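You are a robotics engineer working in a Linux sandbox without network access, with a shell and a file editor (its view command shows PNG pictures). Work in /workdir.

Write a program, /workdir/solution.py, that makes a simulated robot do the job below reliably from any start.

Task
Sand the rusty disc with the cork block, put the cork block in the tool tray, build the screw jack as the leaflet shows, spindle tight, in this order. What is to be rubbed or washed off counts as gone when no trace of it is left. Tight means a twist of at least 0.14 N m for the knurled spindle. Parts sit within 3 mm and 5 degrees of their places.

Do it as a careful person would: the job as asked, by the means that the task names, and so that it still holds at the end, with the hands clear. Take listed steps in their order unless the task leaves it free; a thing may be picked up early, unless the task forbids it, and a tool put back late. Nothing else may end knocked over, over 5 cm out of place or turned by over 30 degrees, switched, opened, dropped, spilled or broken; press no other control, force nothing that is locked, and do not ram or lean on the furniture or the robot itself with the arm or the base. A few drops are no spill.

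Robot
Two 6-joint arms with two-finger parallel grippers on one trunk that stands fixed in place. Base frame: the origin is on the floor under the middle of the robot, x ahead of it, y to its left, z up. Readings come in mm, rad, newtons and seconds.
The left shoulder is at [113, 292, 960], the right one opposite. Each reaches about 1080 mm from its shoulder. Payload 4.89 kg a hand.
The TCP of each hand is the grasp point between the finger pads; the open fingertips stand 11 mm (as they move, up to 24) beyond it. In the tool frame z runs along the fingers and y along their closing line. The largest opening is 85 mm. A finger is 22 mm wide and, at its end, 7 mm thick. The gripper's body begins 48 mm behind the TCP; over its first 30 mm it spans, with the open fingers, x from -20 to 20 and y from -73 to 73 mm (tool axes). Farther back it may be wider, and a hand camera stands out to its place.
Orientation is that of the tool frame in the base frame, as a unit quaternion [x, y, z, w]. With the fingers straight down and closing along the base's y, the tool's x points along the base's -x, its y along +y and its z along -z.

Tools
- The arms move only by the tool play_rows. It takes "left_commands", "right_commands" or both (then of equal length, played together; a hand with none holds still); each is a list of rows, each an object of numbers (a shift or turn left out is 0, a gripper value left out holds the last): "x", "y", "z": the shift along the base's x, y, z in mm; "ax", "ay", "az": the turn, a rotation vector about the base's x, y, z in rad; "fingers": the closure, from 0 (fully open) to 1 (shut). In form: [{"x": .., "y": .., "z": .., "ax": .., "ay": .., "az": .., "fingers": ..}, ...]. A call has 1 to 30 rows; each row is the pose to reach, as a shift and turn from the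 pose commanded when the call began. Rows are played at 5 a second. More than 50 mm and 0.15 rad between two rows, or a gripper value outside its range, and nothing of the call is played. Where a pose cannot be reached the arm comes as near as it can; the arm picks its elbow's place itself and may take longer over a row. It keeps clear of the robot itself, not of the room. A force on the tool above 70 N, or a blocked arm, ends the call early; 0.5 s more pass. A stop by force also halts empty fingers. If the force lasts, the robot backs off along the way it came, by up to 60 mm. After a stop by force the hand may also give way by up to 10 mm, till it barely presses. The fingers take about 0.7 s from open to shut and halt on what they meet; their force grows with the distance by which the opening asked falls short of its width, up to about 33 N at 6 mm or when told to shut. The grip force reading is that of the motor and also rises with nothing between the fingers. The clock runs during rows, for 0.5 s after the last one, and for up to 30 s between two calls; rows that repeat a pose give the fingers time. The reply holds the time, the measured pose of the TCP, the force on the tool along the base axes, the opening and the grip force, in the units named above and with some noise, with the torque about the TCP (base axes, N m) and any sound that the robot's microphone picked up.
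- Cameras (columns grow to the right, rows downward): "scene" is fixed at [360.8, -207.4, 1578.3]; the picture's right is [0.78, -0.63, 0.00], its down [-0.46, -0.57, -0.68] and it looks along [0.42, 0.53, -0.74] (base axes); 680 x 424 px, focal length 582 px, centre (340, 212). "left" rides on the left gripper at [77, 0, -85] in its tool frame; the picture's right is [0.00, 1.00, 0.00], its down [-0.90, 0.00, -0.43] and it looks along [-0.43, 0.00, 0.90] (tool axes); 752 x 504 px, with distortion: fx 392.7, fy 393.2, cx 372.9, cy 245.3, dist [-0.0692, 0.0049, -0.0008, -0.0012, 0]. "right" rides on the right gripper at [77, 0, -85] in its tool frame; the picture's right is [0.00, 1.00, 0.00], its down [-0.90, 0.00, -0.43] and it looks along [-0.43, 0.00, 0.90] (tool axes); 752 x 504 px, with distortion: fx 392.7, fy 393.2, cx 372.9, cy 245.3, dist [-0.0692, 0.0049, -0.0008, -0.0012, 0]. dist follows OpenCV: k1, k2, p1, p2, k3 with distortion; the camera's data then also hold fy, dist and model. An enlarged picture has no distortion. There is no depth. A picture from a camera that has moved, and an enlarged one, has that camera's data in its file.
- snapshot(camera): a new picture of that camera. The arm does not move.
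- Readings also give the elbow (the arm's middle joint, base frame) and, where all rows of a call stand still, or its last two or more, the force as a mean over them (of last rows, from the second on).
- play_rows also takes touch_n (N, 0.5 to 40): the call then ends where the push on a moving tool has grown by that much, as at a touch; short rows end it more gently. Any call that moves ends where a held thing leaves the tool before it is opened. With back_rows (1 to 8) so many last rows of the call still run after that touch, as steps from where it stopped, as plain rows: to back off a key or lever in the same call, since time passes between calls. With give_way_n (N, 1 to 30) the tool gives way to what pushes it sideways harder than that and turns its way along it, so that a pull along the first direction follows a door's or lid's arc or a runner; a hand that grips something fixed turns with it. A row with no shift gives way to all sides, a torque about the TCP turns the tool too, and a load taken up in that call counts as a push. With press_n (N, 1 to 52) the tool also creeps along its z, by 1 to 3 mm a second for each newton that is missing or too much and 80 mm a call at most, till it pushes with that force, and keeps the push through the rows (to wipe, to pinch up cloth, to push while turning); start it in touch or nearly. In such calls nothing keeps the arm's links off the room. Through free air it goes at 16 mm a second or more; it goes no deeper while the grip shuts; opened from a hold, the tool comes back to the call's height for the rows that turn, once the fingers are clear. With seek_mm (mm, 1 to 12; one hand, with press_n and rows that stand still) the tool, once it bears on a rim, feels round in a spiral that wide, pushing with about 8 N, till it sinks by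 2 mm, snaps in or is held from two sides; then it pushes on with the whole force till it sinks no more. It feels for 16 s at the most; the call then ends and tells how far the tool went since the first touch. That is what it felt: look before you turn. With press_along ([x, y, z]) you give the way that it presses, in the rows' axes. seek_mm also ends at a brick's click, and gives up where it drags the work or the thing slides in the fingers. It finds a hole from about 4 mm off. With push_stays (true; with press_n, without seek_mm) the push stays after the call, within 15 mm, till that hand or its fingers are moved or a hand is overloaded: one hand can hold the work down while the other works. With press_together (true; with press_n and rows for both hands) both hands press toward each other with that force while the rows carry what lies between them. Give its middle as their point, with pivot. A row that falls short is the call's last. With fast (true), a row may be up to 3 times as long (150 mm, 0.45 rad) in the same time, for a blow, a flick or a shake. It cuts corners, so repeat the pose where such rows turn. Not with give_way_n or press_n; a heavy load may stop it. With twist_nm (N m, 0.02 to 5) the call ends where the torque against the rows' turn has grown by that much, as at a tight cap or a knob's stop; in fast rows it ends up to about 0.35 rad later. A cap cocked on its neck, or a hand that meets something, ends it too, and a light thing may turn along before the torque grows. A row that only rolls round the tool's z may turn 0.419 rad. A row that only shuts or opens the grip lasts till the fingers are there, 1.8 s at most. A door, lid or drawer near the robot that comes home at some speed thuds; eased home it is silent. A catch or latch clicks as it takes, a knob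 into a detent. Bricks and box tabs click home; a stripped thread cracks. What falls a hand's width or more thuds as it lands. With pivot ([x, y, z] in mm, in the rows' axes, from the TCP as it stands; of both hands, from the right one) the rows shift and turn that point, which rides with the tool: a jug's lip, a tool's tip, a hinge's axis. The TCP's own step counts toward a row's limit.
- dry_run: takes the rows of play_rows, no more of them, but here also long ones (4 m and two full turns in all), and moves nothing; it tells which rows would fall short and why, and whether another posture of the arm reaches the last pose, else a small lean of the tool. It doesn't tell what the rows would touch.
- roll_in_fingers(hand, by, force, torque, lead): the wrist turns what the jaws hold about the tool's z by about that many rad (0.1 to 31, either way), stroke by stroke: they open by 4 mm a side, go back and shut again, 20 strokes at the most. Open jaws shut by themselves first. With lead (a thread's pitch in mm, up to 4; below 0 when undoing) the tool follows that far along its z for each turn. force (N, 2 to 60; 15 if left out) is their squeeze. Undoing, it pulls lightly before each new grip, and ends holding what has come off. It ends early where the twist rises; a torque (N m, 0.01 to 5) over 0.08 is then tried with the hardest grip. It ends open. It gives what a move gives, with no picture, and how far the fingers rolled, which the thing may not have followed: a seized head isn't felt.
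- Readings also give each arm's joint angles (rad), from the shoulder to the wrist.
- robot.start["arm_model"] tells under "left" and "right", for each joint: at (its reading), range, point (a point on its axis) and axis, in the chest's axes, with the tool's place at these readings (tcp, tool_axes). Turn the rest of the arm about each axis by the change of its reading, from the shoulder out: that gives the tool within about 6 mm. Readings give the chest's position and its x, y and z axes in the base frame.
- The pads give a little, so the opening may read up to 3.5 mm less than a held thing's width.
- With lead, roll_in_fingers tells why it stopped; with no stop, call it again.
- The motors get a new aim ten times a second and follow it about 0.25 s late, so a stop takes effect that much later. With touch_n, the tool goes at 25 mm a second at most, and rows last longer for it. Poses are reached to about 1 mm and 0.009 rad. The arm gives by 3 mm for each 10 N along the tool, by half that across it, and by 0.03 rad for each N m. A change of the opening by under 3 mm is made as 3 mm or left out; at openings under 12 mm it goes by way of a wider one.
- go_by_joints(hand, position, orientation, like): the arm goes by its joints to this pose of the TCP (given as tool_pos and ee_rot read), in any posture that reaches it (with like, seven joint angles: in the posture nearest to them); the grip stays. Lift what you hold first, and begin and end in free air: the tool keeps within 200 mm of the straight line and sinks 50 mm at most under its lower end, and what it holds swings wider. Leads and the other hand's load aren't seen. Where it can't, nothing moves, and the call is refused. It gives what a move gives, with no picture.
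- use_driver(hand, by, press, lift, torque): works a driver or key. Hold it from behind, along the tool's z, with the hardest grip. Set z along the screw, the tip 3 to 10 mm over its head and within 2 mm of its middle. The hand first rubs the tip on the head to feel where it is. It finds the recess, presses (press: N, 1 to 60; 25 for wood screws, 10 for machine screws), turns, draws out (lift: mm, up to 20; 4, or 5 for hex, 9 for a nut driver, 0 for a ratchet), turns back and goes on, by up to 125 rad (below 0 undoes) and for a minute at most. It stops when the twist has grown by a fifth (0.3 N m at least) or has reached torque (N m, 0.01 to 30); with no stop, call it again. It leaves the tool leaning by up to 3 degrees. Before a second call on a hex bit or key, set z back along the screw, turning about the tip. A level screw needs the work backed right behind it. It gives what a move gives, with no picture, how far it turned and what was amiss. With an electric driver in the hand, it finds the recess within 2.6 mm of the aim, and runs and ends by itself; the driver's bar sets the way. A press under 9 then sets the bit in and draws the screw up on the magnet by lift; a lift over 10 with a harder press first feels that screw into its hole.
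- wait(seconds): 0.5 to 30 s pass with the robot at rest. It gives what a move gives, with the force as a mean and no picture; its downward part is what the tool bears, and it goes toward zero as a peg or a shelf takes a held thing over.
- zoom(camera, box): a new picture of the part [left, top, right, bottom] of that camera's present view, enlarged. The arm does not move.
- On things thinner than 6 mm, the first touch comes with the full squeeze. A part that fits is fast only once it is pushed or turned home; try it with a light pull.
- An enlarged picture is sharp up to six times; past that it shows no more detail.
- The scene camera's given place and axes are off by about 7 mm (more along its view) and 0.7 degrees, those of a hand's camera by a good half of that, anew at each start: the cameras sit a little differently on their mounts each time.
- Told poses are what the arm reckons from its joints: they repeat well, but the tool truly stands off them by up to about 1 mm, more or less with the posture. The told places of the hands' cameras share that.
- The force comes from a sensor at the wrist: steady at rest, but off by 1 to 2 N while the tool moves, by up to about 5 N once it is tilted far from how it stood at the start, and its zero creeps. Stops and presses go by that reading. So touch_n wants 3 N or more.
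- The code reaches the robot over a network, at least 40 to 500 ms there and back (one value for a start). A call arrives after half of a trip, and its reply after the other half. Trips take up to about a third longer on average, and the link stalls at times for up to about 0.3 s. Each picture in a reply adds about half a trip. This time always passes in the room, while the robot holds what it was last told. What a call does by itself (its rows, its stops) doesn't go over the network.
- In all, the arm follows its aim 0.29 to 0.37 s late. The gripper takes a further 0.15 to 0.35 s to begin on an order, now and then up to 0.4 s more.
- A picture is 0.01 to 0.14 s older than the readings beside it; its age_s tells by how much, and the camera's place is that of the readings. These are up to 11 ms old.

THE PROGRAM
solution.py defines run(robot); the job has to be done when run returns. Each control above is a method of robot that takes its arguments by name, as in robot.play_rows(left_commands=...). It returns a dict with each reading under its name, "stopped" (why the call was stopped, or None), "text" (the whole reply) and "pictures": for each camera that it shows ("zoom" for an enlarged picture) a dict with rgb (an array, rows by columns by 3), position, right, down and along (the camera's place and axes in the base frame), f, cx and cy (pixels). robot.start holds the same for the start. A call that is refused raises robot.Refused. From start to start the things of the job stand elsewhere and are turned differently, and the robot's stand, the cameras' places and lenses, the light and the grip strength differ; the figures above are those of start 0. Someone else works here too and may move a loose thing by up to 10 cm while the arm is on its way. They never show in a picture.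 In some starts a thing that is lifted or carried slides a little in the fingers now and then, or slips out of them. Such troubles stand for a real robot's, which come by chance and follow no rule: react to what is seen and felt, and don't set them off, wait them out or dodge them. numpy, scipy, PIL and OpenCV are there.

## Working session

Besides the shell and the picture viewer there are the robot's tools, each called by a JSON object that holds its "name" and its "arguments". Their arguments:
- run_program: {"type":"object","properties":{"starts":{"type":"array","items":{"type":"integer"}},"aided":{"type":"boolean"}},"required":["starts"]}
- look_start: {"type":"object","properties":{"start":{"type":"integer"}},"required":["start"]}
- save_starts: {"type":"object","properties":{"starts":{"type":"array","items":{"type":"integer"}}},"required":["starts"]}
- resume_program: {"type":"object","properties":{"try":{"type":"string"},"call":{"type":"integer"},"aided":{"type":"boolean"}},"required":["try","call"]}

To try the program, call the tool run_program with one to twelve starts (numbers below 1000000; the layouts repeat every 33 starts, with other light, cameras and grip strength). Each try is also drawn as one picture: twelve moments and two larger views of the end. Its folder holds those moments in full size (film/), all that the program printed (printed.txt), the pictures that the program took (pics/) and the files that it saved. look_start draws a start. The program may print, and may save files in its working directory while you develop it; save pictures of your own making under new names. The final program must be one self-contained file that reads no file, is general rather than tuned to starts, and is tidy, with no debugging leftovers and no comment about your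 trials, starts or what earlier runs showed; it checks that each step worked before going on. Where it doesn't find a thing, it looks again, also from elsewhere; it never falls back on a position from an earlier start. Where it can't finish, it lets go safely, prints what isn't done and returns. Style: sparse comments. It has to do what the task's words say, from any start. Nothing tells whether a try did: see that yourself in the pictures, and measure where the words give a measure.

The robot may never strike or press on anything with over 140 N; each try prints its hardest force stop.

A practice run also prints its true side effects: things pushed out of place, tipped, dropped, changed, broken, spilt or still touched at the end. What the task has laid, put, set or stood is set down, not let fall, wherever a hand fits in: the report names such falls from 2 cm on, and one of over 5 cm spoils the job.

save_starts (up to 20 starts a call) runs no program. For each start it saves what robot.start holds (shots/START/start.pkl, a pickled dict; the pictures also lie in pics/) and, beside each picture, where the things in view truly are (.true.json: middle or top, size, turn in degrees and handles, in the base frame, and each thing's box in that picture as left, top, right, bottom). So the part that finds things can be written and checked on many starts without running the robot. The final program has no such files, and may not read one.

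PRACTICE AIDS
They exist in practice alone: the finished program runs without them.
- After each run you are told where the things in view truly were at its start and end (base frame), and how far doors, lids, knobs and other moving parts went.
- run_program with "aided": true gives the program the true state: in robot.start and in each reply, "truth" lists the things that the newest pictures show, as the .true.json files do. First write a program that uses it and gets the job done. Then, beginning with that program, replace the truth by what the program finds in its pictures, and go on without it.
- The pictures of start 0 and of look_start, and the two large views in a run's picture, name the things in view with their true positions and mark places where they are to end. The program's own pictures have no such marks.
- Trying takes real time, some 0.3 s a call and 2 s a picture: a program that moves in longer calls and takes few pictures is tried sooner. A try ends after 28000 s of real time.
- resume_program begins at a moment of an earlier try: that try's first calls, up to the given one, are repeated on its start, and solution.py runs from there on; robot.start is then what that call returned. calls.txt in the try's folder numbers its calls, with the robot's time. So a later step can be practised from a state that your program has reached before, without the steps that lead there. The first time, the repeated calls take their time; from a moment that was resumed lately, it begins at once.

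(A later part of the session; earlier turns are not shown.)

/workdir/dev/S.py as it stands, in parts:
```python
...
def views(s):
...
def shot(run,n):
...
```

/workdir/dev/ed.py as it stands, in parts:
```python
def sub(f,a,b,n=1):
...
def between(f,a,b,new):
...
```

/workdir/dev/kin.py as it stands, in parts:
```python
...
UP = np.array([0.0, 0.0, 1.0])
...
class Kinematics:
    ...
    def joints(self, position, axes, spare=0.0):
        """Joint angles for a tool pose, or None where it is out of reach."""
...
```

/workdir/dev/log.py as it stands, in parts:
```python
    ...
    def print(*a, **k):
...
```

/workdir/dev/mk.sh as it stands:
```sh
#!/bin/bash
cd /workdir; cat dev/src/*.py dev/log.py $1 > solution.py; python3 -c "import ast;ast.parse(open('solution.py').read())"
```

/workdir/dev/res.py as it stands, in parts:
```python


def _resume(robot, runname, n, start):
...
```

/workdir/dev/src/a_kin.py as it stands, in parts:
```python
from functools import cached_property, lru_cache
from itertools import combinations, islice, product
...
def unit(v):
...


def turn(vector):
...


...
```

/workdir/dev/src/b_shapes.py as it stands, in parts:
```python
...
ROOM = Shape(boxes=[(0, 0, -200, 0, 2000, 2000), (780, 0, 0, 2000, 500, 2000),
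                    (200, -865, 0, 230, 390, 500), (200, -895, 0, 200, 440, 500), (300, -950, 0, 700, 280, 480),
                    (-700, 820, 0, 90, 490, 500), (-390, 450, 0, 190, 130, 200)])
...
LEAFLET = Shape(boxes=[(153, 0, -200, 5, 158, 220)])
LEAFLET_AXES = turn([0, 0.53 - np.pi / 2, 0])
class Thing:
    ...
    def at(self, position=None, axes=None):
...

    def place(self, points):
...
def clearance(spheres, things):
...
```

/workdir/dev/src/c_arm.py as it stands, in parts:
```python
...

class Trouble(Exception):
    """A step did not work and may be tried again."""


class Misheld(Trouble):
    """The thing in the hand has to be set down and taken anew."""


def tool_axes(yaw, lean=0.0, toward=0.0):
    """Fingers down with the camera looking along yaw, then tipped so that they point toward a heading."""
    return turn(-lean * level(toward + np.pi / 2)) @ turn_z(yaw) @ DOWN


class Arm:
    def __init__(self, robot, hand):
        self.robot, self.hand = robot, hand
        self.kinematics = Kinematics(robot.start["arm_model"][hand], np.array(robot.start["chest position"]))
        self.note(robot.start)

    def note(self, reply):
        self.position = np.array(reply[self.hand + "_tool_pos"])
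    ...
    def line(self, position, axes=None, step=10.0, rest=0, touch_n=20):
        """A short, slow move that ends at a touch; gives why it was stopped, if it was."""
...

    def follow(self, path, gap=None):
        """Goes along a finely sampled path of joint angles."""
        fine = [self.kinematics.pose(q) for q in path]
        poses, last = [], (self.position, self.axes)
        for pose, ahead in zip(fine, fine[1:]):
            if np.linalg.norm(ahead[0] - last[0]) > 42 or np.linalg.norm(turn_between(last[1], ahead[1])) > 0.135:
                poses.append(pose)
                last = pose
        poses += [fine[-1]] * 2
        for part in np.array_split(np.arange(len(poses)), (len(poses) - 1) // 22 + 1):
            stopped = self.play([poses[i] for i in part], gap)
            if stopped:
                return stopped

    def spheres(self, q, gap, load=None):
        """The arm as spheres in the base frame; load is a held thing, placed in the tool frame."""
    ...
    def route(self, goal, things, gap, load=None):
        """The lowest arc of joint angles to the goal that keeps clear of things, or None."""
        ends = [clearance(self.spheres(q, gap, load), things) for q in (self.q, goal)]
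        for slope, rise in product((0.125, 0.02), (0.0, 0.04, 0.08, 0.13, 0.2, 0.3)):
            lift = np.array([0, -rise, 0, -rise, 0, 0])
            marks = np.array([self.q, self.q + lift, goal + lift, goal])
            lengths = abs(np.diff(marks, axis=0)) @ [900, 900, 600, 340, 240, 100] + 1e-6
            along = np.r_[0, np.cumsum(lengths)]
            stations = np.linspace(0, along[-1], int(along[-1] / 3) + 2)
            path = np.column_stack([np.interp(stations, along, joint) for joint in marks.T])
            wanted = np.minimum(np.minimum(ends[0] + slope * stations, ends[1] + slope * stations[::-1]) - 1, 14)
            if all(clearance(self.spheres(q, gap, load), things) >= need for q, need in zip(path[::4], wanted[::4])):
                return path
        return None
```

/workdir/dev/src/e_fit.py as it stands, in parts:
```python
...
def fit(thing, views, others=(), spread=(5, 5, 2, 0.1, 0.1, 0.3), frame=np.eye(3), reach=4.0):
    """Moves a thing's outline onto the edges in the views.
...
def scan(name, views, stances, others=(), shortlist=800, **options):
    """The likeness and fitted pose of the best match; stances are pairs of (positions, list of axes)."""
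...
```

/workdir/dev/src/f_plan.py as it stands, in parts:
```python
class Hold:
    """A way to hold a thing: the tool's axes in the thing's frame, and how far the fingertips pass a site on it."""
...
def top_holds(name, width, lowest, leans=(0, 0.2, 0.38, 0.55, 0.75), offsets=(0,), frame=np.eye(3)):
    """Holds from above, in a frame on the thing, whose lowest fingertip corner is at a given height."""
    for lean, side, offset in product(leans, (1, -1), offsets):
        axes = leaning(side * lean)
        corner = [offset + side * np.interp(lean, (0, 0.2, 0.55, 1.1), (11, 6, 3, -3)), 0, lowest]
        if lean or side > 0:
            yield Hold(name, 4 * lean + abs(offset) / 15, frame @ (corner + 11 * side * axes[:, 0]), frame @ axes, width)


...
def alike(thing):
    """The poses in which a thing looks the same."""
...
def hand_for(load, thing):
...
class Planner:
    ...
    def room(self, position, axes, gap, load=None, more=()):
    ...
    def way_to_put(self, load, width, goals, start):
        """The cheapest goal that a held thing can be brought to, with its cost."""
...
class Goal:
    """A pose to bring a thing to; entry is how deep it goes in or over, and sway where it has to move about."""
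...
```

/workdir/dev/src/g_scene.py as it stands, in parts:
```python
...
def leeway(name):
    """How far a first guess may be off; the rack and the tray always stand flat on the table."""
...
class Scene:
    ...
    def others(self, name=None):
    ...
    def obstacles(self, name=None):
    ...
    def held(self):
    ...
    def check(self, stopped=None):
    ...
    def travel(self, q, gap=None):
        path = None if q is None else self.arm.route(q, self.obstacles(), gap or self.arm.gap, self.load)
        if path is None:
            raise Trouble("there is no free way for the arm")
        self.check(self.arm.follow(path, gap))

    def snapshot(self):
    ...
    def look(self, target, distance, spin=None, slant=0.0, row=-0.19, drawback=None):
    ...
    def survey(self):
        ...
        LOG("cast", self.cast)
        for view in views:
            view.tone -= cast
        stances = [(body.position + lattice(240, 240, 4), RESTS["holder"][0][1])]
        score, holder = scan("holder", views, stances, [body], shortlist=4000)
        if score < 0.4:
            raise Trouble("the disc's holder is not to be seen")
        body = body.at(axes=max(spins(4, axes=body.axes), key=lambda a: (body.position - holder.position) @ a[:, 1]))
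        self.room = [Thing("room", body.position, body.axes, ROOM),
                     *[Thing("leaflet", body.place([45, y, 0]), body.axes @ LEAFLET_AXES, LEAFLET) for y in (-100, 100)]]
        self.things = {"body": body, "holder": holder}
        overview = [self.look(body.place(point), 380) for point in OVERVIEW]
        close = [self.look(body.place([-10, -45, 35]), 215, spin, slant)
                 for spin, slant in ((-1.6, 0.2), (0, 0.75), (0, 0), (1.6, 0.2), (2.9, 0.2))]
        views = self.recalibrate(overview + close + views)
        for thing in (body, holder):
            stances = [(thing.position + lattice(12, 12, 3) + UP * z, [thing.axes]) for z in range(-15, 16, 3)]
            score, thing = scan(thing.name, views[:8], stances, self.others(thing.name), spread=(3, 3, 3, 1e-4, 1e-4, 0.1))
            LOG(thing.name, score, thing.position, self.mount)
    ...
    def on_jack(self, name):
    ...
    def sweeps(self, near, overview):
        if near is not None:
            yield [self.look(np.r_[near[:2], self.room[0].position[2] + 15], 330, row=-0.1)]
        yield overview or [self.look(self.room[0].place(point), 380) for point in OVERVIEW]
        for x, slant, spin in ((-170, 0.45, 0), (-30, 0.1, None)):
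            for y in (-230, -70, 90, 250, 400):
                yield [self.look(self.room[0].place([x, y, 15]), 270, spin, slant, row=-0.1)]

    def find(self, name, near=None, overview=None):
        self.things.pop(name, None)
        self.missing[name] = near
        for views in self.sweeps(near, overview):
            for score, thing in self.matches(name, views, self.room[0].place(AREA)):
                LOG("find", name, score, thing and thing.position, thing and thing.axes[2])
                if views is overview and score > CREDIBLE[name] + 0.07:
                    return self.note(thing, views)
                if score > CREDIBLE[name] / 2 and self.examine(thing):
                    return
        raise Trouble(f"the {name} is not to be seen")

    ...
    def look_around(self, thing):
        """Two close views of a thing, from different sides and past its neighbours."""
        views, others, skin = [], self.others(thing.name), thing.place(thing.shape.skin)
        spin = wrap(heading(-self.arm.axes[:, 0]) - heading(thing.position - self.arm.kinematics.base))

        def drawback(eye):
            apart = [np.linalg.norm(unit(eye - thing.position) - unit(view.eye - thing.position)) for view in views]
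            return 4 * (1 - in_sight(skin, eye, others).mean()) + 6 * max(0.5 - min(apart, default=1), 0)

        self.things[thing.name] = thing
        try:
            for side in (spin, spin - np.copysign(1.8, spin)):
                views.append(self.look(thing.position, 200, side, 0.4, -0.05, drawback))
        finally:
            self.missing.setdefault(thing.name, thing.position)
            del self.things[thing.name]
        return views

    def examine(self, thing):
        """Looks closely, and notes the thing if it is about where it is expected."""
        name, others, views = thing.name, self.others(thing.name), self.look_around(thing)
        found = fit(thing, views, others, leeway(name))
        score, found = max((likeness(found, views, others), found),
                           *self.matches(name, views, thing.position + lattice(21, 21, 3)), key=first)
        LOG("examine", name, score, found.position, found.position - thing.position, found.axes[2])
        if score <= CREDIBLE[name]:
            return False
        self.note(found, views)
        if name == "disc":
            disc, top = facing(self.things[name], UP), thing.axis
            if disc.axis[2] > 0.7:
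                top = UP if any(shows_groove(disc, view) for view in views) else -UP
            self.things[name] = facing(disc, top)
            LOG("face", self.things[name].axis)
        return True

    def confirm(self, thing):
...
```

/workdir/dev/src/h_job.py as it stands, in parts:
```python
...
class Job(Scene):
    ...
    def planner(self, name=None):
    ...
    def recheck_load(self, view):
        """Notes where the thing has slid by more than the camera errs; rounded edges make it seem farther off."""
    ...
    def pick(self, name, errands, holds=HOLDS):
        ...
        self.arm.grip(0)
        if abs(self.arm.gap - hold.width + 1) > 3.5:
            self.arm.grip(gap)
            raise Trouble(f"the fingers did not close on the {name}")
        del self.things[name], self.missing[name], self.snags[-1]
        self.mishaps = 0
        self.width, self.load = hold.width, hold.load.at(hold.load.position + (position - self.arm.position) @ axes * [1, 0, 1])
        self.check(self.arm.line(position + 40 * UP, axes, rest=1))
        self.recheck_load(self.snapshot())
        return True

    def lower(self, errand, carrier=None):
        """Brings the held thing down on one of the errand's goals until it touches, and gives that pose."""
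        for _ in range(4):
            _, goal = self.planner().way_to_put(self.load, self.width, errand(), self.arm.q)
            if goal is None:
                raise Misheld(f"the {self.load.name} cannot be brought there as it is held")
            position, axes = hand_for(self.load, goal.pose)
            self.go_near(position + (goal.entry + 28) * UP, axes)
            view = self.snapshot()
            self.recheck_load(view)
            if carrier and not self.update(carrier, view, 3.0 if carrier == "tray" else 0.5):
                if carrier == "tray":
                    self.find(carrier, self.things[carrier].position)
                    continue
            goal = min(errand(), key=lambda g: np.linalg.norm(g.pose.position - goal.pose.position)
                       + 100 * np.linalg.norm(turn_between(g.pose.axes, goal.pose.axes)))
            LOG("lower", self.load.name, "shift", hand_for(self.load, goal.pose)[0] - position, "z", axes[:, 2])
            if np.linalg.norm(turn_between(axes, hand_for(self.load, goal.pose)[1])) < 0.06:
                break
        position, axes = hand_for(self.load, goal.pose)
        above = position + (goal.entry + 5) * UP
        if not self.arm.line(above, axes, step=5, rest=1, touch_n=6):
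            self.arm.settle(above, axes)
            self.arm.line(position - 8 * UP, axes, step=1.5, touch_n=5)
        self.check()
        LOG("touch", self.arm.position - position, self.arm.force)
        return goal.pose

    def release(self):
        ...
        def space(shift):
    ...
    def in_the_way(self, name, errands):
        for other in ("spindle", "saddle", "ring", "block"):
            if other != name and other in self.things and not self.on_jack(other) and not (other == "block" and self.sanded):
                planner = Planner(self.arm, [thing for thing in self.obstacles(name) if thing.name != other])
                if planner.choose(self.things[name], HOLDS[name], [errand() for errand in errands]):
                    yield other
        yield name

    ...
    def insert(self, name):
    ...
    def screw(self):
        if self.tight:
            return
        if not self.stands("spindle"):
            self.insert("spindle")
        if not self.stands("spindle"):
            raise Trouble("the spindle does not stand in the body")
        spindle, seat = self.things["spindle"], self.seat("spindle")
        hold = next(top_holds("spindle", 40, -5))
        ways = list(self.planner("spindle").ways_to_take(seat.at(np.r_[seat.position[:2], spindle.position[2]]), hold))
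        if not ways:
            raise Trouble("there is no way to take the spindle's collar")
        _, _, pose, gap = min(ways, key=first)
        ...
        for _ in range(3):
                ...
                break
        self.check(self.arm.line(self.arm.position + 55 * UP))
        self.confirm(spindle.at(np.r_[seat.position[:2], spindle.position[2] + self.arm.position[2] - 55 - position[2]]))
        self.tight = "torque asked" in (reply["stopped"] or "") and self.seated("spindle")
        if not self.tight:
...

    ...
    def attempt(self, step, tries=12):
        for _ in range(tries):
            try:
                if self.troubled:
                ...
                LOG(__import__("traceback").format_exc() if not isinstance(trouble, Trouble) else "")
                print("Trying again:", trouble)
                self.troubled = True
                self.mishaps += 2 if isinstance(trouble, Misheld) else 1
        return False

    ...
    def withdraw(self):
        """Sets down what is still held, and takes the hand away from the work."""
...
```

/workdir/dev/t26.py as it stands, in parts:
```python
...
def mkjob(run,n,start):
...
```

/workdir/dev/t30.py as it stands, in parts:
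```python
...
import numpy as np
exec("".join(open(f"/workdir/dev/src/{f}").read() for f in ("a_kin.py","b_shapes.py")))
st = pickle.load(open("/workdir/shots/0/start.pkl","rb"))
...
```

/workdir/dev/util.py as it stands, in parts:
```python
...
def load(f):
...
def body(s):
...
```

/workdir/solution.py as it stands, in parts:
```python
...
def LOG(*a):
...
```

View /workdir/dev/m.png

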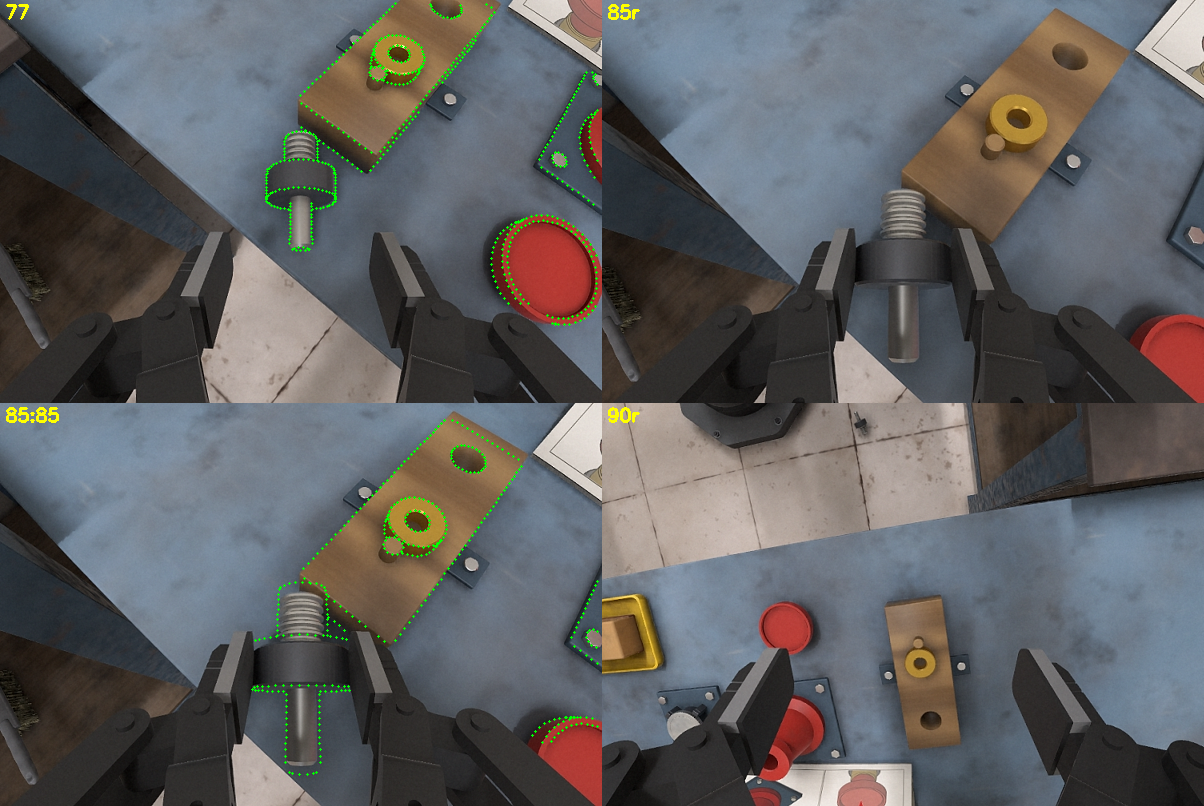

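```bash
cd /workdir; cat > dev/t44.py <<'E'
import sys; sys.path.insert(0,'dev')
from t26 import *
j=mkjob('034_start247',85,247%33); v,st=shot('034_start247',85)
j.load=Thing(*st['load']); j.width=st['width']
for rep in (0,1):
    if rep: j.recheck_load(v)
    seat=j.seat('spindle'); goals=[Goal(p,7) for p in alike(seat.at(seat.position+15.7*UP))]
    _,goal=j.planner().way_to_put(j.load,j.width,goals,j.arm.q)
    pos,axes=hand_for(j.load,goal.pose); q=j.arm.kinematics.joints(pos+35*UP,axes)
    print(j.load.position,q,j.arm.q,j.arm.route(q,j.obstacles(),40,j.load) is not None)
self=j.arm;goal=q
for rise in (0.0, 0.08, 0.2, 0.3):
    lift = np.array([0, -rise, 0, -rise, 0, 0])
    marks = np.array([self.q, self.q + lift, goal + lift, goal])
    lengths = abs(np.diff(marks, axis=0)) @ [900, 900, 600, 340, 240, 100] + 1e-6
    along = np.r_[0, np.cumsum(lengths)]
    stations = np.linspace(0, along[-1], int(along[-1] / 3) + 2)
    path = np.column_stack([np.interp(stations, along, joint) for joint in marks.T])
    f=lambda q: min((round(clearance(self.spheres(q,40,j.load),[t]),1),t.name[:4]) for t in j.obstacles())
    print(rise,' '.join('%s%s'%f(q) for q in path[::len(path)//12]),'| end',' '.join('%s%s'%f(q) for q in path[-30::4]))
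E
python3 dev/t44.py
```

```text
[ 0.01  0.   11.78] [-0.24  0.91  0.98  1.44  0.91 -2.23] [-0.16  0.69  2.24  3.66  1.96 -2.74] False
[-6.87 -0.34 18.84] [-0.25  0.65  1.74  2.84  0.93 -0.88] [-0.16  0.69  2.24  3.66  1.96 -2.74] False
0.0 14.2room 3.9rack -1.9rack -5.1rack -7.6room -12.4room -14.8room -13.8room -9.0room -1.2room 3.7body 4.6body 25.0body | end 8.3body 10.9body 13.5body 16.1body 18.8body 21.6body 24.3body 27.2body
0.08 14.2room 13.5room 8.7room 5.3room 4.1room 5.8room 10.7room 18.6room 28.7body 24.3body 30.0bloc 30.0bloc 30.0bloc | end 30.0bloc 30.0bloc 30.0bloc 30.0bloc 30.0bloc 30.0bloc 30.0bloc 29.2body
0.2 14.2room 15.4room 29.8room 30.0bloc 30.0bloc 30.0bloc 30.0bloc 30.0bloc 30.0bloc 30.0bloc 30.0bloc 30.0bloc 29.2body | end 30.0bloc 30.0bloc 30.0bloc 30.0bloc 30.0bloc 30.0bloc 30.0bloc 29.2body
0.3 14.2room 17.1room 30.0bloc 30.0bloc 30.0bloc 30.0bloc 30.0bloc 30.0bloc 30.0bloc 30.0bloc 30.0bloc 30.0bloc 27.9body | end 30.0bloc 30.0bloc 30.0bloc 30.0bloc 30.0bloc 30.0bloc 30.0bloc 29.2body
```

```bash
cd /workdir/dev; python3 - <<'E'
from ed import *
sub('c_arm.py','''        for slope, rise in product((0.125, 0.02), (0.0, 0.04, 0.08, 0.13, 0.2, 0.3)):''',
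'''        for (slope, margin), rise in product(((0.125, 14), (0.02, 14), (0.02, 6)), (0.0, 0.04, 0.08, 0.13, 0.2, 0.3)):''')
sub('c_arm.py','''stations[::-1]) - 1, 14)''','''stations[::-1]) - 1, margin)''')
sub('c_arm.py','''    def follow(self, path, gap=None):
        """Goes along a finely sampled path of joint angles."""''','''    def follow(self, path, gap=None, step=42):
        """Goes along a finely sampled path of joint angles."""''')
sub('c_arm.py','last[0]) > 42 or','last[0]) > step or')
sub('c_arm.py','''class Misheld(Trouble):''','''class NoWay(Trouble):
    """The arm cannot get to a pose without coming too close to something."""


class Misheld(Trouble):''')
sub('g_scene.py','''            raise Trouble("there is no free way for the arm")
        self.check(self.arm.follow(path, gap))''','''            raise NoWay("there is no free way for the arm")
        self.check(self.arm.follow(path, gap, 42 if self.load is None else 20))''')
sub('g_scene.py','''        """Two close views of a thing, from different sides and past its neighbours."""''','''        """Up to two close views of a thing, from different sides and past its neighbours."""''')
sub('g_scene.py','''                views.append(self.look(thing.position, 200, side, 0.4, -0.05, drawback))
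''','''                with suppress(NoWay):
                    views.append(self.look(thing.position, 200, side, 0.4, -0.05, drawback))
''')
sub('g_scene.py','''        found = fit(thing, views, others, leeway(name))
        score, found = max(''','''        if not views:
            return False
        found = fit(thing, views, others, leeway(name))
        score, found = max(''')
sub('g_scene.py','''                yield [self.look(self.room[0].place([x, y, 15]), 270, spin, slant, row=-0.1)]''','''                with suppress(NoWay):
                    yield [self.look(self.room[0].place([x, y, 15]), 270, spin, slant, row=-0.1)]''')
sub('a_kin.py','from functools','from contextlib import suppress\nfrom functools')
sub('h_job.py','''        self.recheck_load(self.snapshot())
        return True
''','''        height = self.held().position[2]
        self.recheck_load(self.snapshot())
        if self.held().position[2] < height - 6:
            self.arm.line(position, axes, step=3, touch_n=5)
            self.check()
            self.release()
            raise Trouble(f"the {name} slid toward the fingertips")
        return True
''')
E
cd ..; cat dev/res.py > dev/x.py; cat >> dev/x.py <<'E'

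def _run(robot):
    job = _resume(robot, "034_start247", 77, 247 % 33)
    job.sanded = True
    print(job.attempt(job.screw, 5))
    job.withdraw()
E
dev/mk.sh dev/x.py; python3 dev/t44.py | head -2
```

```text
[ 0.01  0.   11.78] [-0.24  0.91  0.98  1.44  0.91 -2.23] [-0.16  0.69  2.24  3.66  1.96 -2.74] True
[-6.87 -0.34 18.84] [-0.25  0.65  1.74  2.84  0.93 -0.88] [-0.16  0.69  2.24  3.66  1.96 -2.74] True
```

{"name": "resume_program", "arguments": {"try": "034_start247", "call": 77}}

```text
start 247: the program ran to its end; ended at 417 s after 57 calls; force stops 0; side effects: none; picture: runs/035_start247/film.png
truly, at the start (base frame, mm): cork block middle [681.0, 217.0, 756.0], turned -16.0 degrees; rusty disc middle [805.0, 175.0, 763.0], turned 0.0 degrees; tool tray top [677.0, 95.0, 744.0], turned 179.0 degrees; thrust ring middle [747.0, 479.0, 773.0], turned -90.0 degrees; jack saddle middle [694.0, 339.0, 754.0], turned -92.0 degrees; knurled spindle middle [643.0, 473.0, 760.0], turned 41.0 degrees; tool tray middle [677.0, 95.0, 747.0], turned 179.0 degrees; vice screw bar middle [430.0, 585.0, 846.0], turned to 0.0 degrees (shut 0.0, open 200.0); vice jaw middle [430.0, 660.0, 870.0], slid to 0.0 (shut 0.0, open 80.0)
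truly, at the end (base frame, mm): cork block middle [677.0, 95.0, 760.0], turned -92.0 degrees; rusty disc middle [805.0, 176.0, 764.0], turned 0.0 degrees; tool tray top [677.0, 95.0, 744.0], turned 179.0 degrees; thrust ring middle [747.0, 479.0, 773.0], turned -90.0 degrees; jack saddle middle [694.0, 339.0, 754.0], turned -92.0 degrees; knurled spindle middle [820.0, 310.0, 826.0], turned 89.0 degrees; jack leaflet middle [970.0, 229.0, 873.0], turned -95.0 degrees; tool tray middle [677.0, 95.0, 747.0], turned 179.0 degrees
truly, parts that move: vice screw bar turns from 0 (shut) to 200 (open) degrees: 0 at the start, 0 to 0 on the way, 0 at the end; vice jaw slides from 0 (shut) to 80 (open) mm: 0 at the start, 0 to 0 on the way, 0 at the end
Trying again: the spindle slid toward the fingertips
True
```

```bash
cd /workdir; sed -n '12,30p' runs/035_start247/trace.txt | sed "s/play_rows {'left_commands'/rows/; s/cpu [0-9]* //" | cut -c1-170; grep -E "inhand|touch \[|seek|roll " runs/035_start247/log.txt | cut -c1-120; dev/mk.sh
```

```text
[8] rows: 4} 199.1 [637.7, 468.2, 766.8] [2.9, -1.6, 2.2] [0.02, 0.47, 0.29] 40.0 
[9] rows: 6, 'touch_n': 20} 201.7 [638.2, 468.9, 806.9] [3.1, -1.7, -0.6] [0.05, 0.45, 0.31] 40.0 
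[10] snapshot {'camera': 'left'} 
[10] inhand spindle 0.53 [2.24 1.38 1.97] [-4.47 -0.03  9.28] -9.05
[11] rows: 14, 'touch_n': 5} 206.4 [638.3, 468.4, 779.0] [3.3, -1.7, 2.4] [0.01, 0.52, 0.34] 40.0 ["stopped in row 13 (left hand): the force on the tool changed by as muc
[12] rows: 4} 208.8 [638.3, 468.3, 779.0] [3.0, -1.3, 2.5] [-0.02, 0.5, 0.29] 51.9 
[13] rows: 6, 'touch_n': 10} 211.6 [610.1, 445.1, 813.4] [3.5, -1.3, 1.3] [0.05, 0.44, 0.29] 51.9 
[14] rows: 6} 213.7 [597.1, 470.3, 850.9] [0.7, -1.3, 1.7] [0.16, 0.21, 0.09] 85.3 
[15] snapshot {'camera': 'left'} 
[16] rows: 15} 217.8 [607.4, 459.1, 862.5] [1.0, -1.3, 1.4] [0.17, 0.21, 0.07] 85.3 
[17] snapshot {'camera': 'left'} 
[17] examine spindle 0.66 [642.7  477.1  758.98] [-4.5   1.27 -5.18] [-1.   -0.   -0.02]
[17] 
[17] PRINT Trying again: the spindle slid toward the fingertips
[18] rows: 16} 223.4 [598.1, 438.9, 815.5] [2.7, -1.4, 1.8] [0.04, 0.42, 0.27] 56.0 
[19] snapshot {'camera': 'left'} 
[19] update saddle 0.91 [0.26 0.25 0.  ]
[19] update ring 0.84 [ 0.39  0.47 -0.  ]
[19] update spindle 0.76 [ 0.29  0.59 -0.  ]
[10] inhand spindle 0.53 [2.24 1.38 1.97] [-4.47 -0.03  9.28] -9.05
[27] inhand spindle 0.74 [0.39 0.42 0.23] [ 0.66  0.35 -1.72] -1.03
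[30] inhand spindle 0.77 [0.32 0.42 0.23] [ 0.47 -0.43 -1.47] -1.04
[35] touch [ 0.21 -0.54  5.63] [-3.8  2.5 -1.5]
[36] seek [0.64 0.06 0.95] [-1.5  2.3 -1.8]
[37] inhand spindle 0.60 [0.3  0.26 0.03] [-1.13 -0.17  0.84] 0.05
[49] roll None 18.50 [  0.78   0.58 -10.65]
[50] roll the twist at the wrist rose to the torque asked for 6.30 [  0.88   0.78 -14.75]
```

```bash
cd /workdir; cat > dev/final.sh <<'E'
#!/bin/bash
cd /workdir; cat dev/src/*.py | grep -v '^\s*LOG(' > solution.py
python3 - <<'P'
import ast,re,collections
s=open('/workdir/solution.py').read(); t=ast.parse(s)
for i,l in enumerate(s.split('\n'),1):
    if len(l)>120: print('long',i,len(l),l.strip())
w=collections.Counter(re.findall(r'\w+',s))
names={n.name for n in ast.walk(t) if isinstance(n,(ast.FunctionDef,ast.ClassDef))}|{n.id for n in ast.walk(t) if isinstance(n,ast.Name)}|{n.attr for n in ast.walk(t) if isinstance(n,ast.Attribute) and isinstance(n.ctx,ast.Store)}|{a.name for n in ast.walk(t) if isinstance(n,ast.ImportFrom) for a in n.names}
print('once',[n for n in names if w[n]==1])
for f in ast.walk(t):
    if isinstance(f,ast.FunctionDef):
        st={n.id for n in ast.walk(f) if isinstance(n,ast.Name) and isinstance(n.ctx,ast.Store)}|{a.arg for a in f.args.args}
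        ld={n.id for n in ast.walk(f) if isinstance(n,ast.Name) and isinstance(n.ctx,ast.Load)}
        if st-ld-{'_','self'}: print('unused',f.name,st-ld-{'_','self'})
exec(compile(s,'s','exec'),{}); print(len(s.split('\n')),'lines; LOG' ,s.count('LOG'))
P
E
chmod +x dev/final.sh; dev/final.sh; grep -n "\.force" solution.py
```

```text
long 521 122 merit = ((middle >= before) & (middle > after)) * middle / (middle + 1.0) / (1 + (offsets[2:-2] / reach) ** 2 * 2)
long 748 121 "block": [(16, spins(24, np.pi)), (24, spins(18, np.pi, turn([np.pi / 2, 0, 0]))), (40, spins(12, np.pi, lying(0)))],
long 778 121 yield Hold(name, 4 * lean + abs(offset) / 15, frame @ (corner + 11 * side * axes[:, 0]), frame @ axes, width)
long 877 122 cost += 3 * sum(np.linalg.norm(position - p) < 15 and abs(axes[:, 1] @ a[:, 1]) > 0.85 for p, a in self.snags)
long 920 126 for lean, toward, yaw in product((0.1, 0.35, 0.6, 0.8), np.radians(range(0, 360, 45)), np.radians(range(0, 360, 20))):
long 963 122 return thing.at(axes=thing.axes @ turn(unit(np.cross(up.round(), up) + 1e-12) * np.arccos(min(abs(up).max(), 1))))
long 1064 121 *[Thing("leaflet", body.place([45, y, 0]), body.axes @ LEAFLET_AXES, LEAFLET) for y in (-100, 100)]]
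long 1072 123 score, thing = scan(thing.name, views[:8], stances, self.others(thing.name), spread=(3, 3, 3, 1e-4, 1e-4, 0.1))
long 1299 128 self.width, self.load = hold.width, hold.load.at(hold.load.position + (position - self.arm.position) @ axes * [1, 0, 1])
long 1383 123 if x > -170 and y > -270 and all(space(part * shift) > min(space(0), 1) - 1.5 for part in np.arange(1, 7) / 6):
long 1416 125 if other != name and other in self.things and not self.on_jack(other) and not (other == "block" and self.sanded):
long 1429 123 for x, y, angle in product((0, -8, 8, -16, 16, -26, 26), (0, -7, 7, -14, 14), (0, 0.22, -0.22, 0.45, -0.45, 1.57)):
long 1461 122 self.load = Thing("block", (block.position - self.arm.position) @ self.arm.axes, self.arm.axes.T @ block.axes)
long 1563 121 self.confirm(spindle.at(np.r_[seat.position[:2], spindle.position[2] + self.arm.position[2] - 55 - position[2]]))
once ['isinstance', 'enumerate', 'property', 'super', 'bool', 'force', 'dict']
1636 lines; LOG 0
333:        self.force = np.array(reply[self.hand + "_contact_force"])
```

```bash
cd /workdir/dev; python3 - <<'E'
from ed import *
sub('c_arm.py','''        self.force = np.array(reply[self.hand + "_contact_force"])
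''','')
sub('h_job.py',', self.arm.force)',')',0)
sub('d_view.py','''        merit = ((middle >= before) & (middle > after)) * middle / (middle + 1.0) / (1 + (offsets[2:-2] / reach) ** 2 * 2)
''','''        peaks = (middle >= before) & (middle > after)
        merit = peaks * middle / (middle + 1.0) / (1 + (offsets[2:-2] / reach) ** 2 * 2)
''')
sub('e_fit.py','''turn([np.pi / 2, 0, 0]))), (40, spins''','''turn([np.pi / 2, 0, 0]))),
              (40, spins''')
sub('f_plan.py','''        if lean or side > 0:
            yield Hold(name, 4 * lean + abs(offset) / 15, frame @ (corner + 11 * side * axes[:, 0]), frame @ axes, width)
''','''        site = corner + 11 * side * axes[:, 0]
        if lean or side > 0:
            yield Hold(name, 4 * lean + abs(offset) / 15, frame @ site, frame @ axes, width)
''')
sub('f_plan.py','''abs(axes[:, 1] @ a[:, 1]) > 0.85 for p, a in self.snags)''','''abs(axes[:, 1] @ a[:, 1]) > 0.85
                            for p, a in self.snags)''')
sub('f_plan.py','''np.radians(range(0, 360, 45)), np.radians(range(0, 360, 20))):
            axes = tool_axes(yaw, lean, toward)''','''range(0, 360, 45), range(0, 360, 20)):
            axes = tool_axes(np.radians(yaw), lean, np.radians(toward))''')
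sub('g_scene.py','''        return thing.at(axes=thing.axes @ turn(unit(np.cross(up.round(), up) + 1e-12) * np.arccos(min(abs(up).max(), 1))))
''','''        tilt = unit(np.cross(up.round(), up) + 1e-12) * np.arccos(min(abs(up).max(), 1))
        return thing.at(axes=thing.axes @ turn(tilt))
''')
sub('g_scene.py','''        self.room = [Thing("room", body.position, body.axes, ROOM),
                     *[Thing("leaflet", body.place([45, y, 0]), body.axes @ LEAFLET_AXES, LEAFLET) for y in (-100, 100)]]
''','''        self.room = [Thing("room", body.position, body.axes, ROOM)]
        self.room += [Thing("leaflet", body.place([45, y, 0]), body.axes @ LEAFLET_AXES, LEAFLET) for y in (-100, 100)]
''')
sub('g_scene.py','''            score, thing = scan(thing.name, views[:8], stances, self.others(thing.name), spread=(3, 3, 3, 1e-4, 1e-4, 0.1))
''','''            score, thing = scan(thing.name, overview + close, stances, self.others(thing.name),
                                spread=(3, 3, 3, 1e-4, 1e-4, 0.1))
''')
sub('h_job.py','''        self.width, self.load = hold.width, hold.load.at(hold.load.position + (position - self.arm.position) @ axes * [1, 0, 1])
''','''        self.width = hold.width
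        self.load = hold.load.at(hold.load.position + (position - self.arm.position) @ axes * [1, 0, 1])
''')
sub('h_job.py','''            if x > -170 and y > -270 and all(space(part * shift) > min(space(0), 1) - 1.5 for part in np.arange(1, 7) / 6):
''','''            unhindered = all(space(part * shift) > min(space(0), 1) - 1.5 for part in np.arange(1, 7) / 6)
            if x > -170 and y > -270 and unhindered:
''')
sub('h_job.py','''        for other in ("spindle", "saddle", "ring", "block"):
            if other != name and other in self.things and not self.on_jack(other) and not (other == "block" and self.sanded):
''','''        for other in ["spindle", "saddle", "ring"] + ([] if self.sanded else ["block"]):
            if other != name and other in self.things and not self.on_jack(other):
''')
sub('h_job.py','''(0, -7, 7, -14, 14), (0, 0.22, -0.22, 0.45, -0.45, 1.57)):''','''(0, -7, 7, -14, 14),
                                   (0, 0.22, -0.22, 0.45, -0.45, 1.57)):''')
sub('h_job.py','''            self.load = Thing("block", (block.position - self.arm.position) @ self.arm.axes, self.arm.axes.T @ block.axes)
''','''            axes = self.arm.axes
            self.load = Thing("block", (block.position - self.arm.position) @ axes, axes.T @ block.axes)
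''')
sub('h_job.py','''        self.check(self.arm.line(self.arm.position + 55 * UP))
        self.confirm(spindle.at(np.r_[seat.position[:2], spindle.position[2] + self.arm.position[2] - 55 - position[2]]))
''','''        sunk = position[2] - self.arm.position[2]
        self.check(self.arm.line(self.arm.position + 55 * UP))
        self.confirm(spindle.at(np.r_[seat.position[:2], spindle.position[2] - sunk]))
''')
between('c_arm.py','class Trouble(Exception):','def tool_axes','''class Trouble(Exception):
    """A step did not work; its weight tells how many of the step's tries that uses up."""
    weight = 1


class NoWay(Trouble):
    """The arm cannot get to a pose without coming too close to something."""


class Misheld(Trouble):
    """The thing in the hand has to be set down and taken anew."""
    weight = 2


class Unseen(Trouble):
    """A search of the whole bench did not show a thing."""
    weight = 3


''')
sub('g_scene.py','raise Trouble(f"the {name} is not to be seen")','raise Unseen(f"the {name} is not to be seen")')
sub('h_job.py','''        for _ in range(tries):
            try:''','''        while tries > 0:
            try:''')
sub('h_job.py','''                self.troubled = True
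                self.mishaps += 2 if isinstance(trouble, Misheld) else 1
''','''                weight, self.troubled = getattr(trouble, "weight", 1), True
                self.mishaps += weight
                tries -= weight
''')
sub('h_job.py','print("Trying again:", trouble)','print("Setback:", trouble)')
s=open('src/a_kin.py').read()
open('src/a_kin.py','w').write('''"""Sands the disc, puts the cork block in the tray and builds the screw jack. Units are mm, rad and N."""

'''+s)
E
sed -i 's/PRINT Try/PRINT Setb/' sum.sh; ./final.sh; ./mk.sh
```

```text
once ['property', 'super', 'bool', 'getattr', 'dict', 'enumerate']
1656 lines; LOG 0
```

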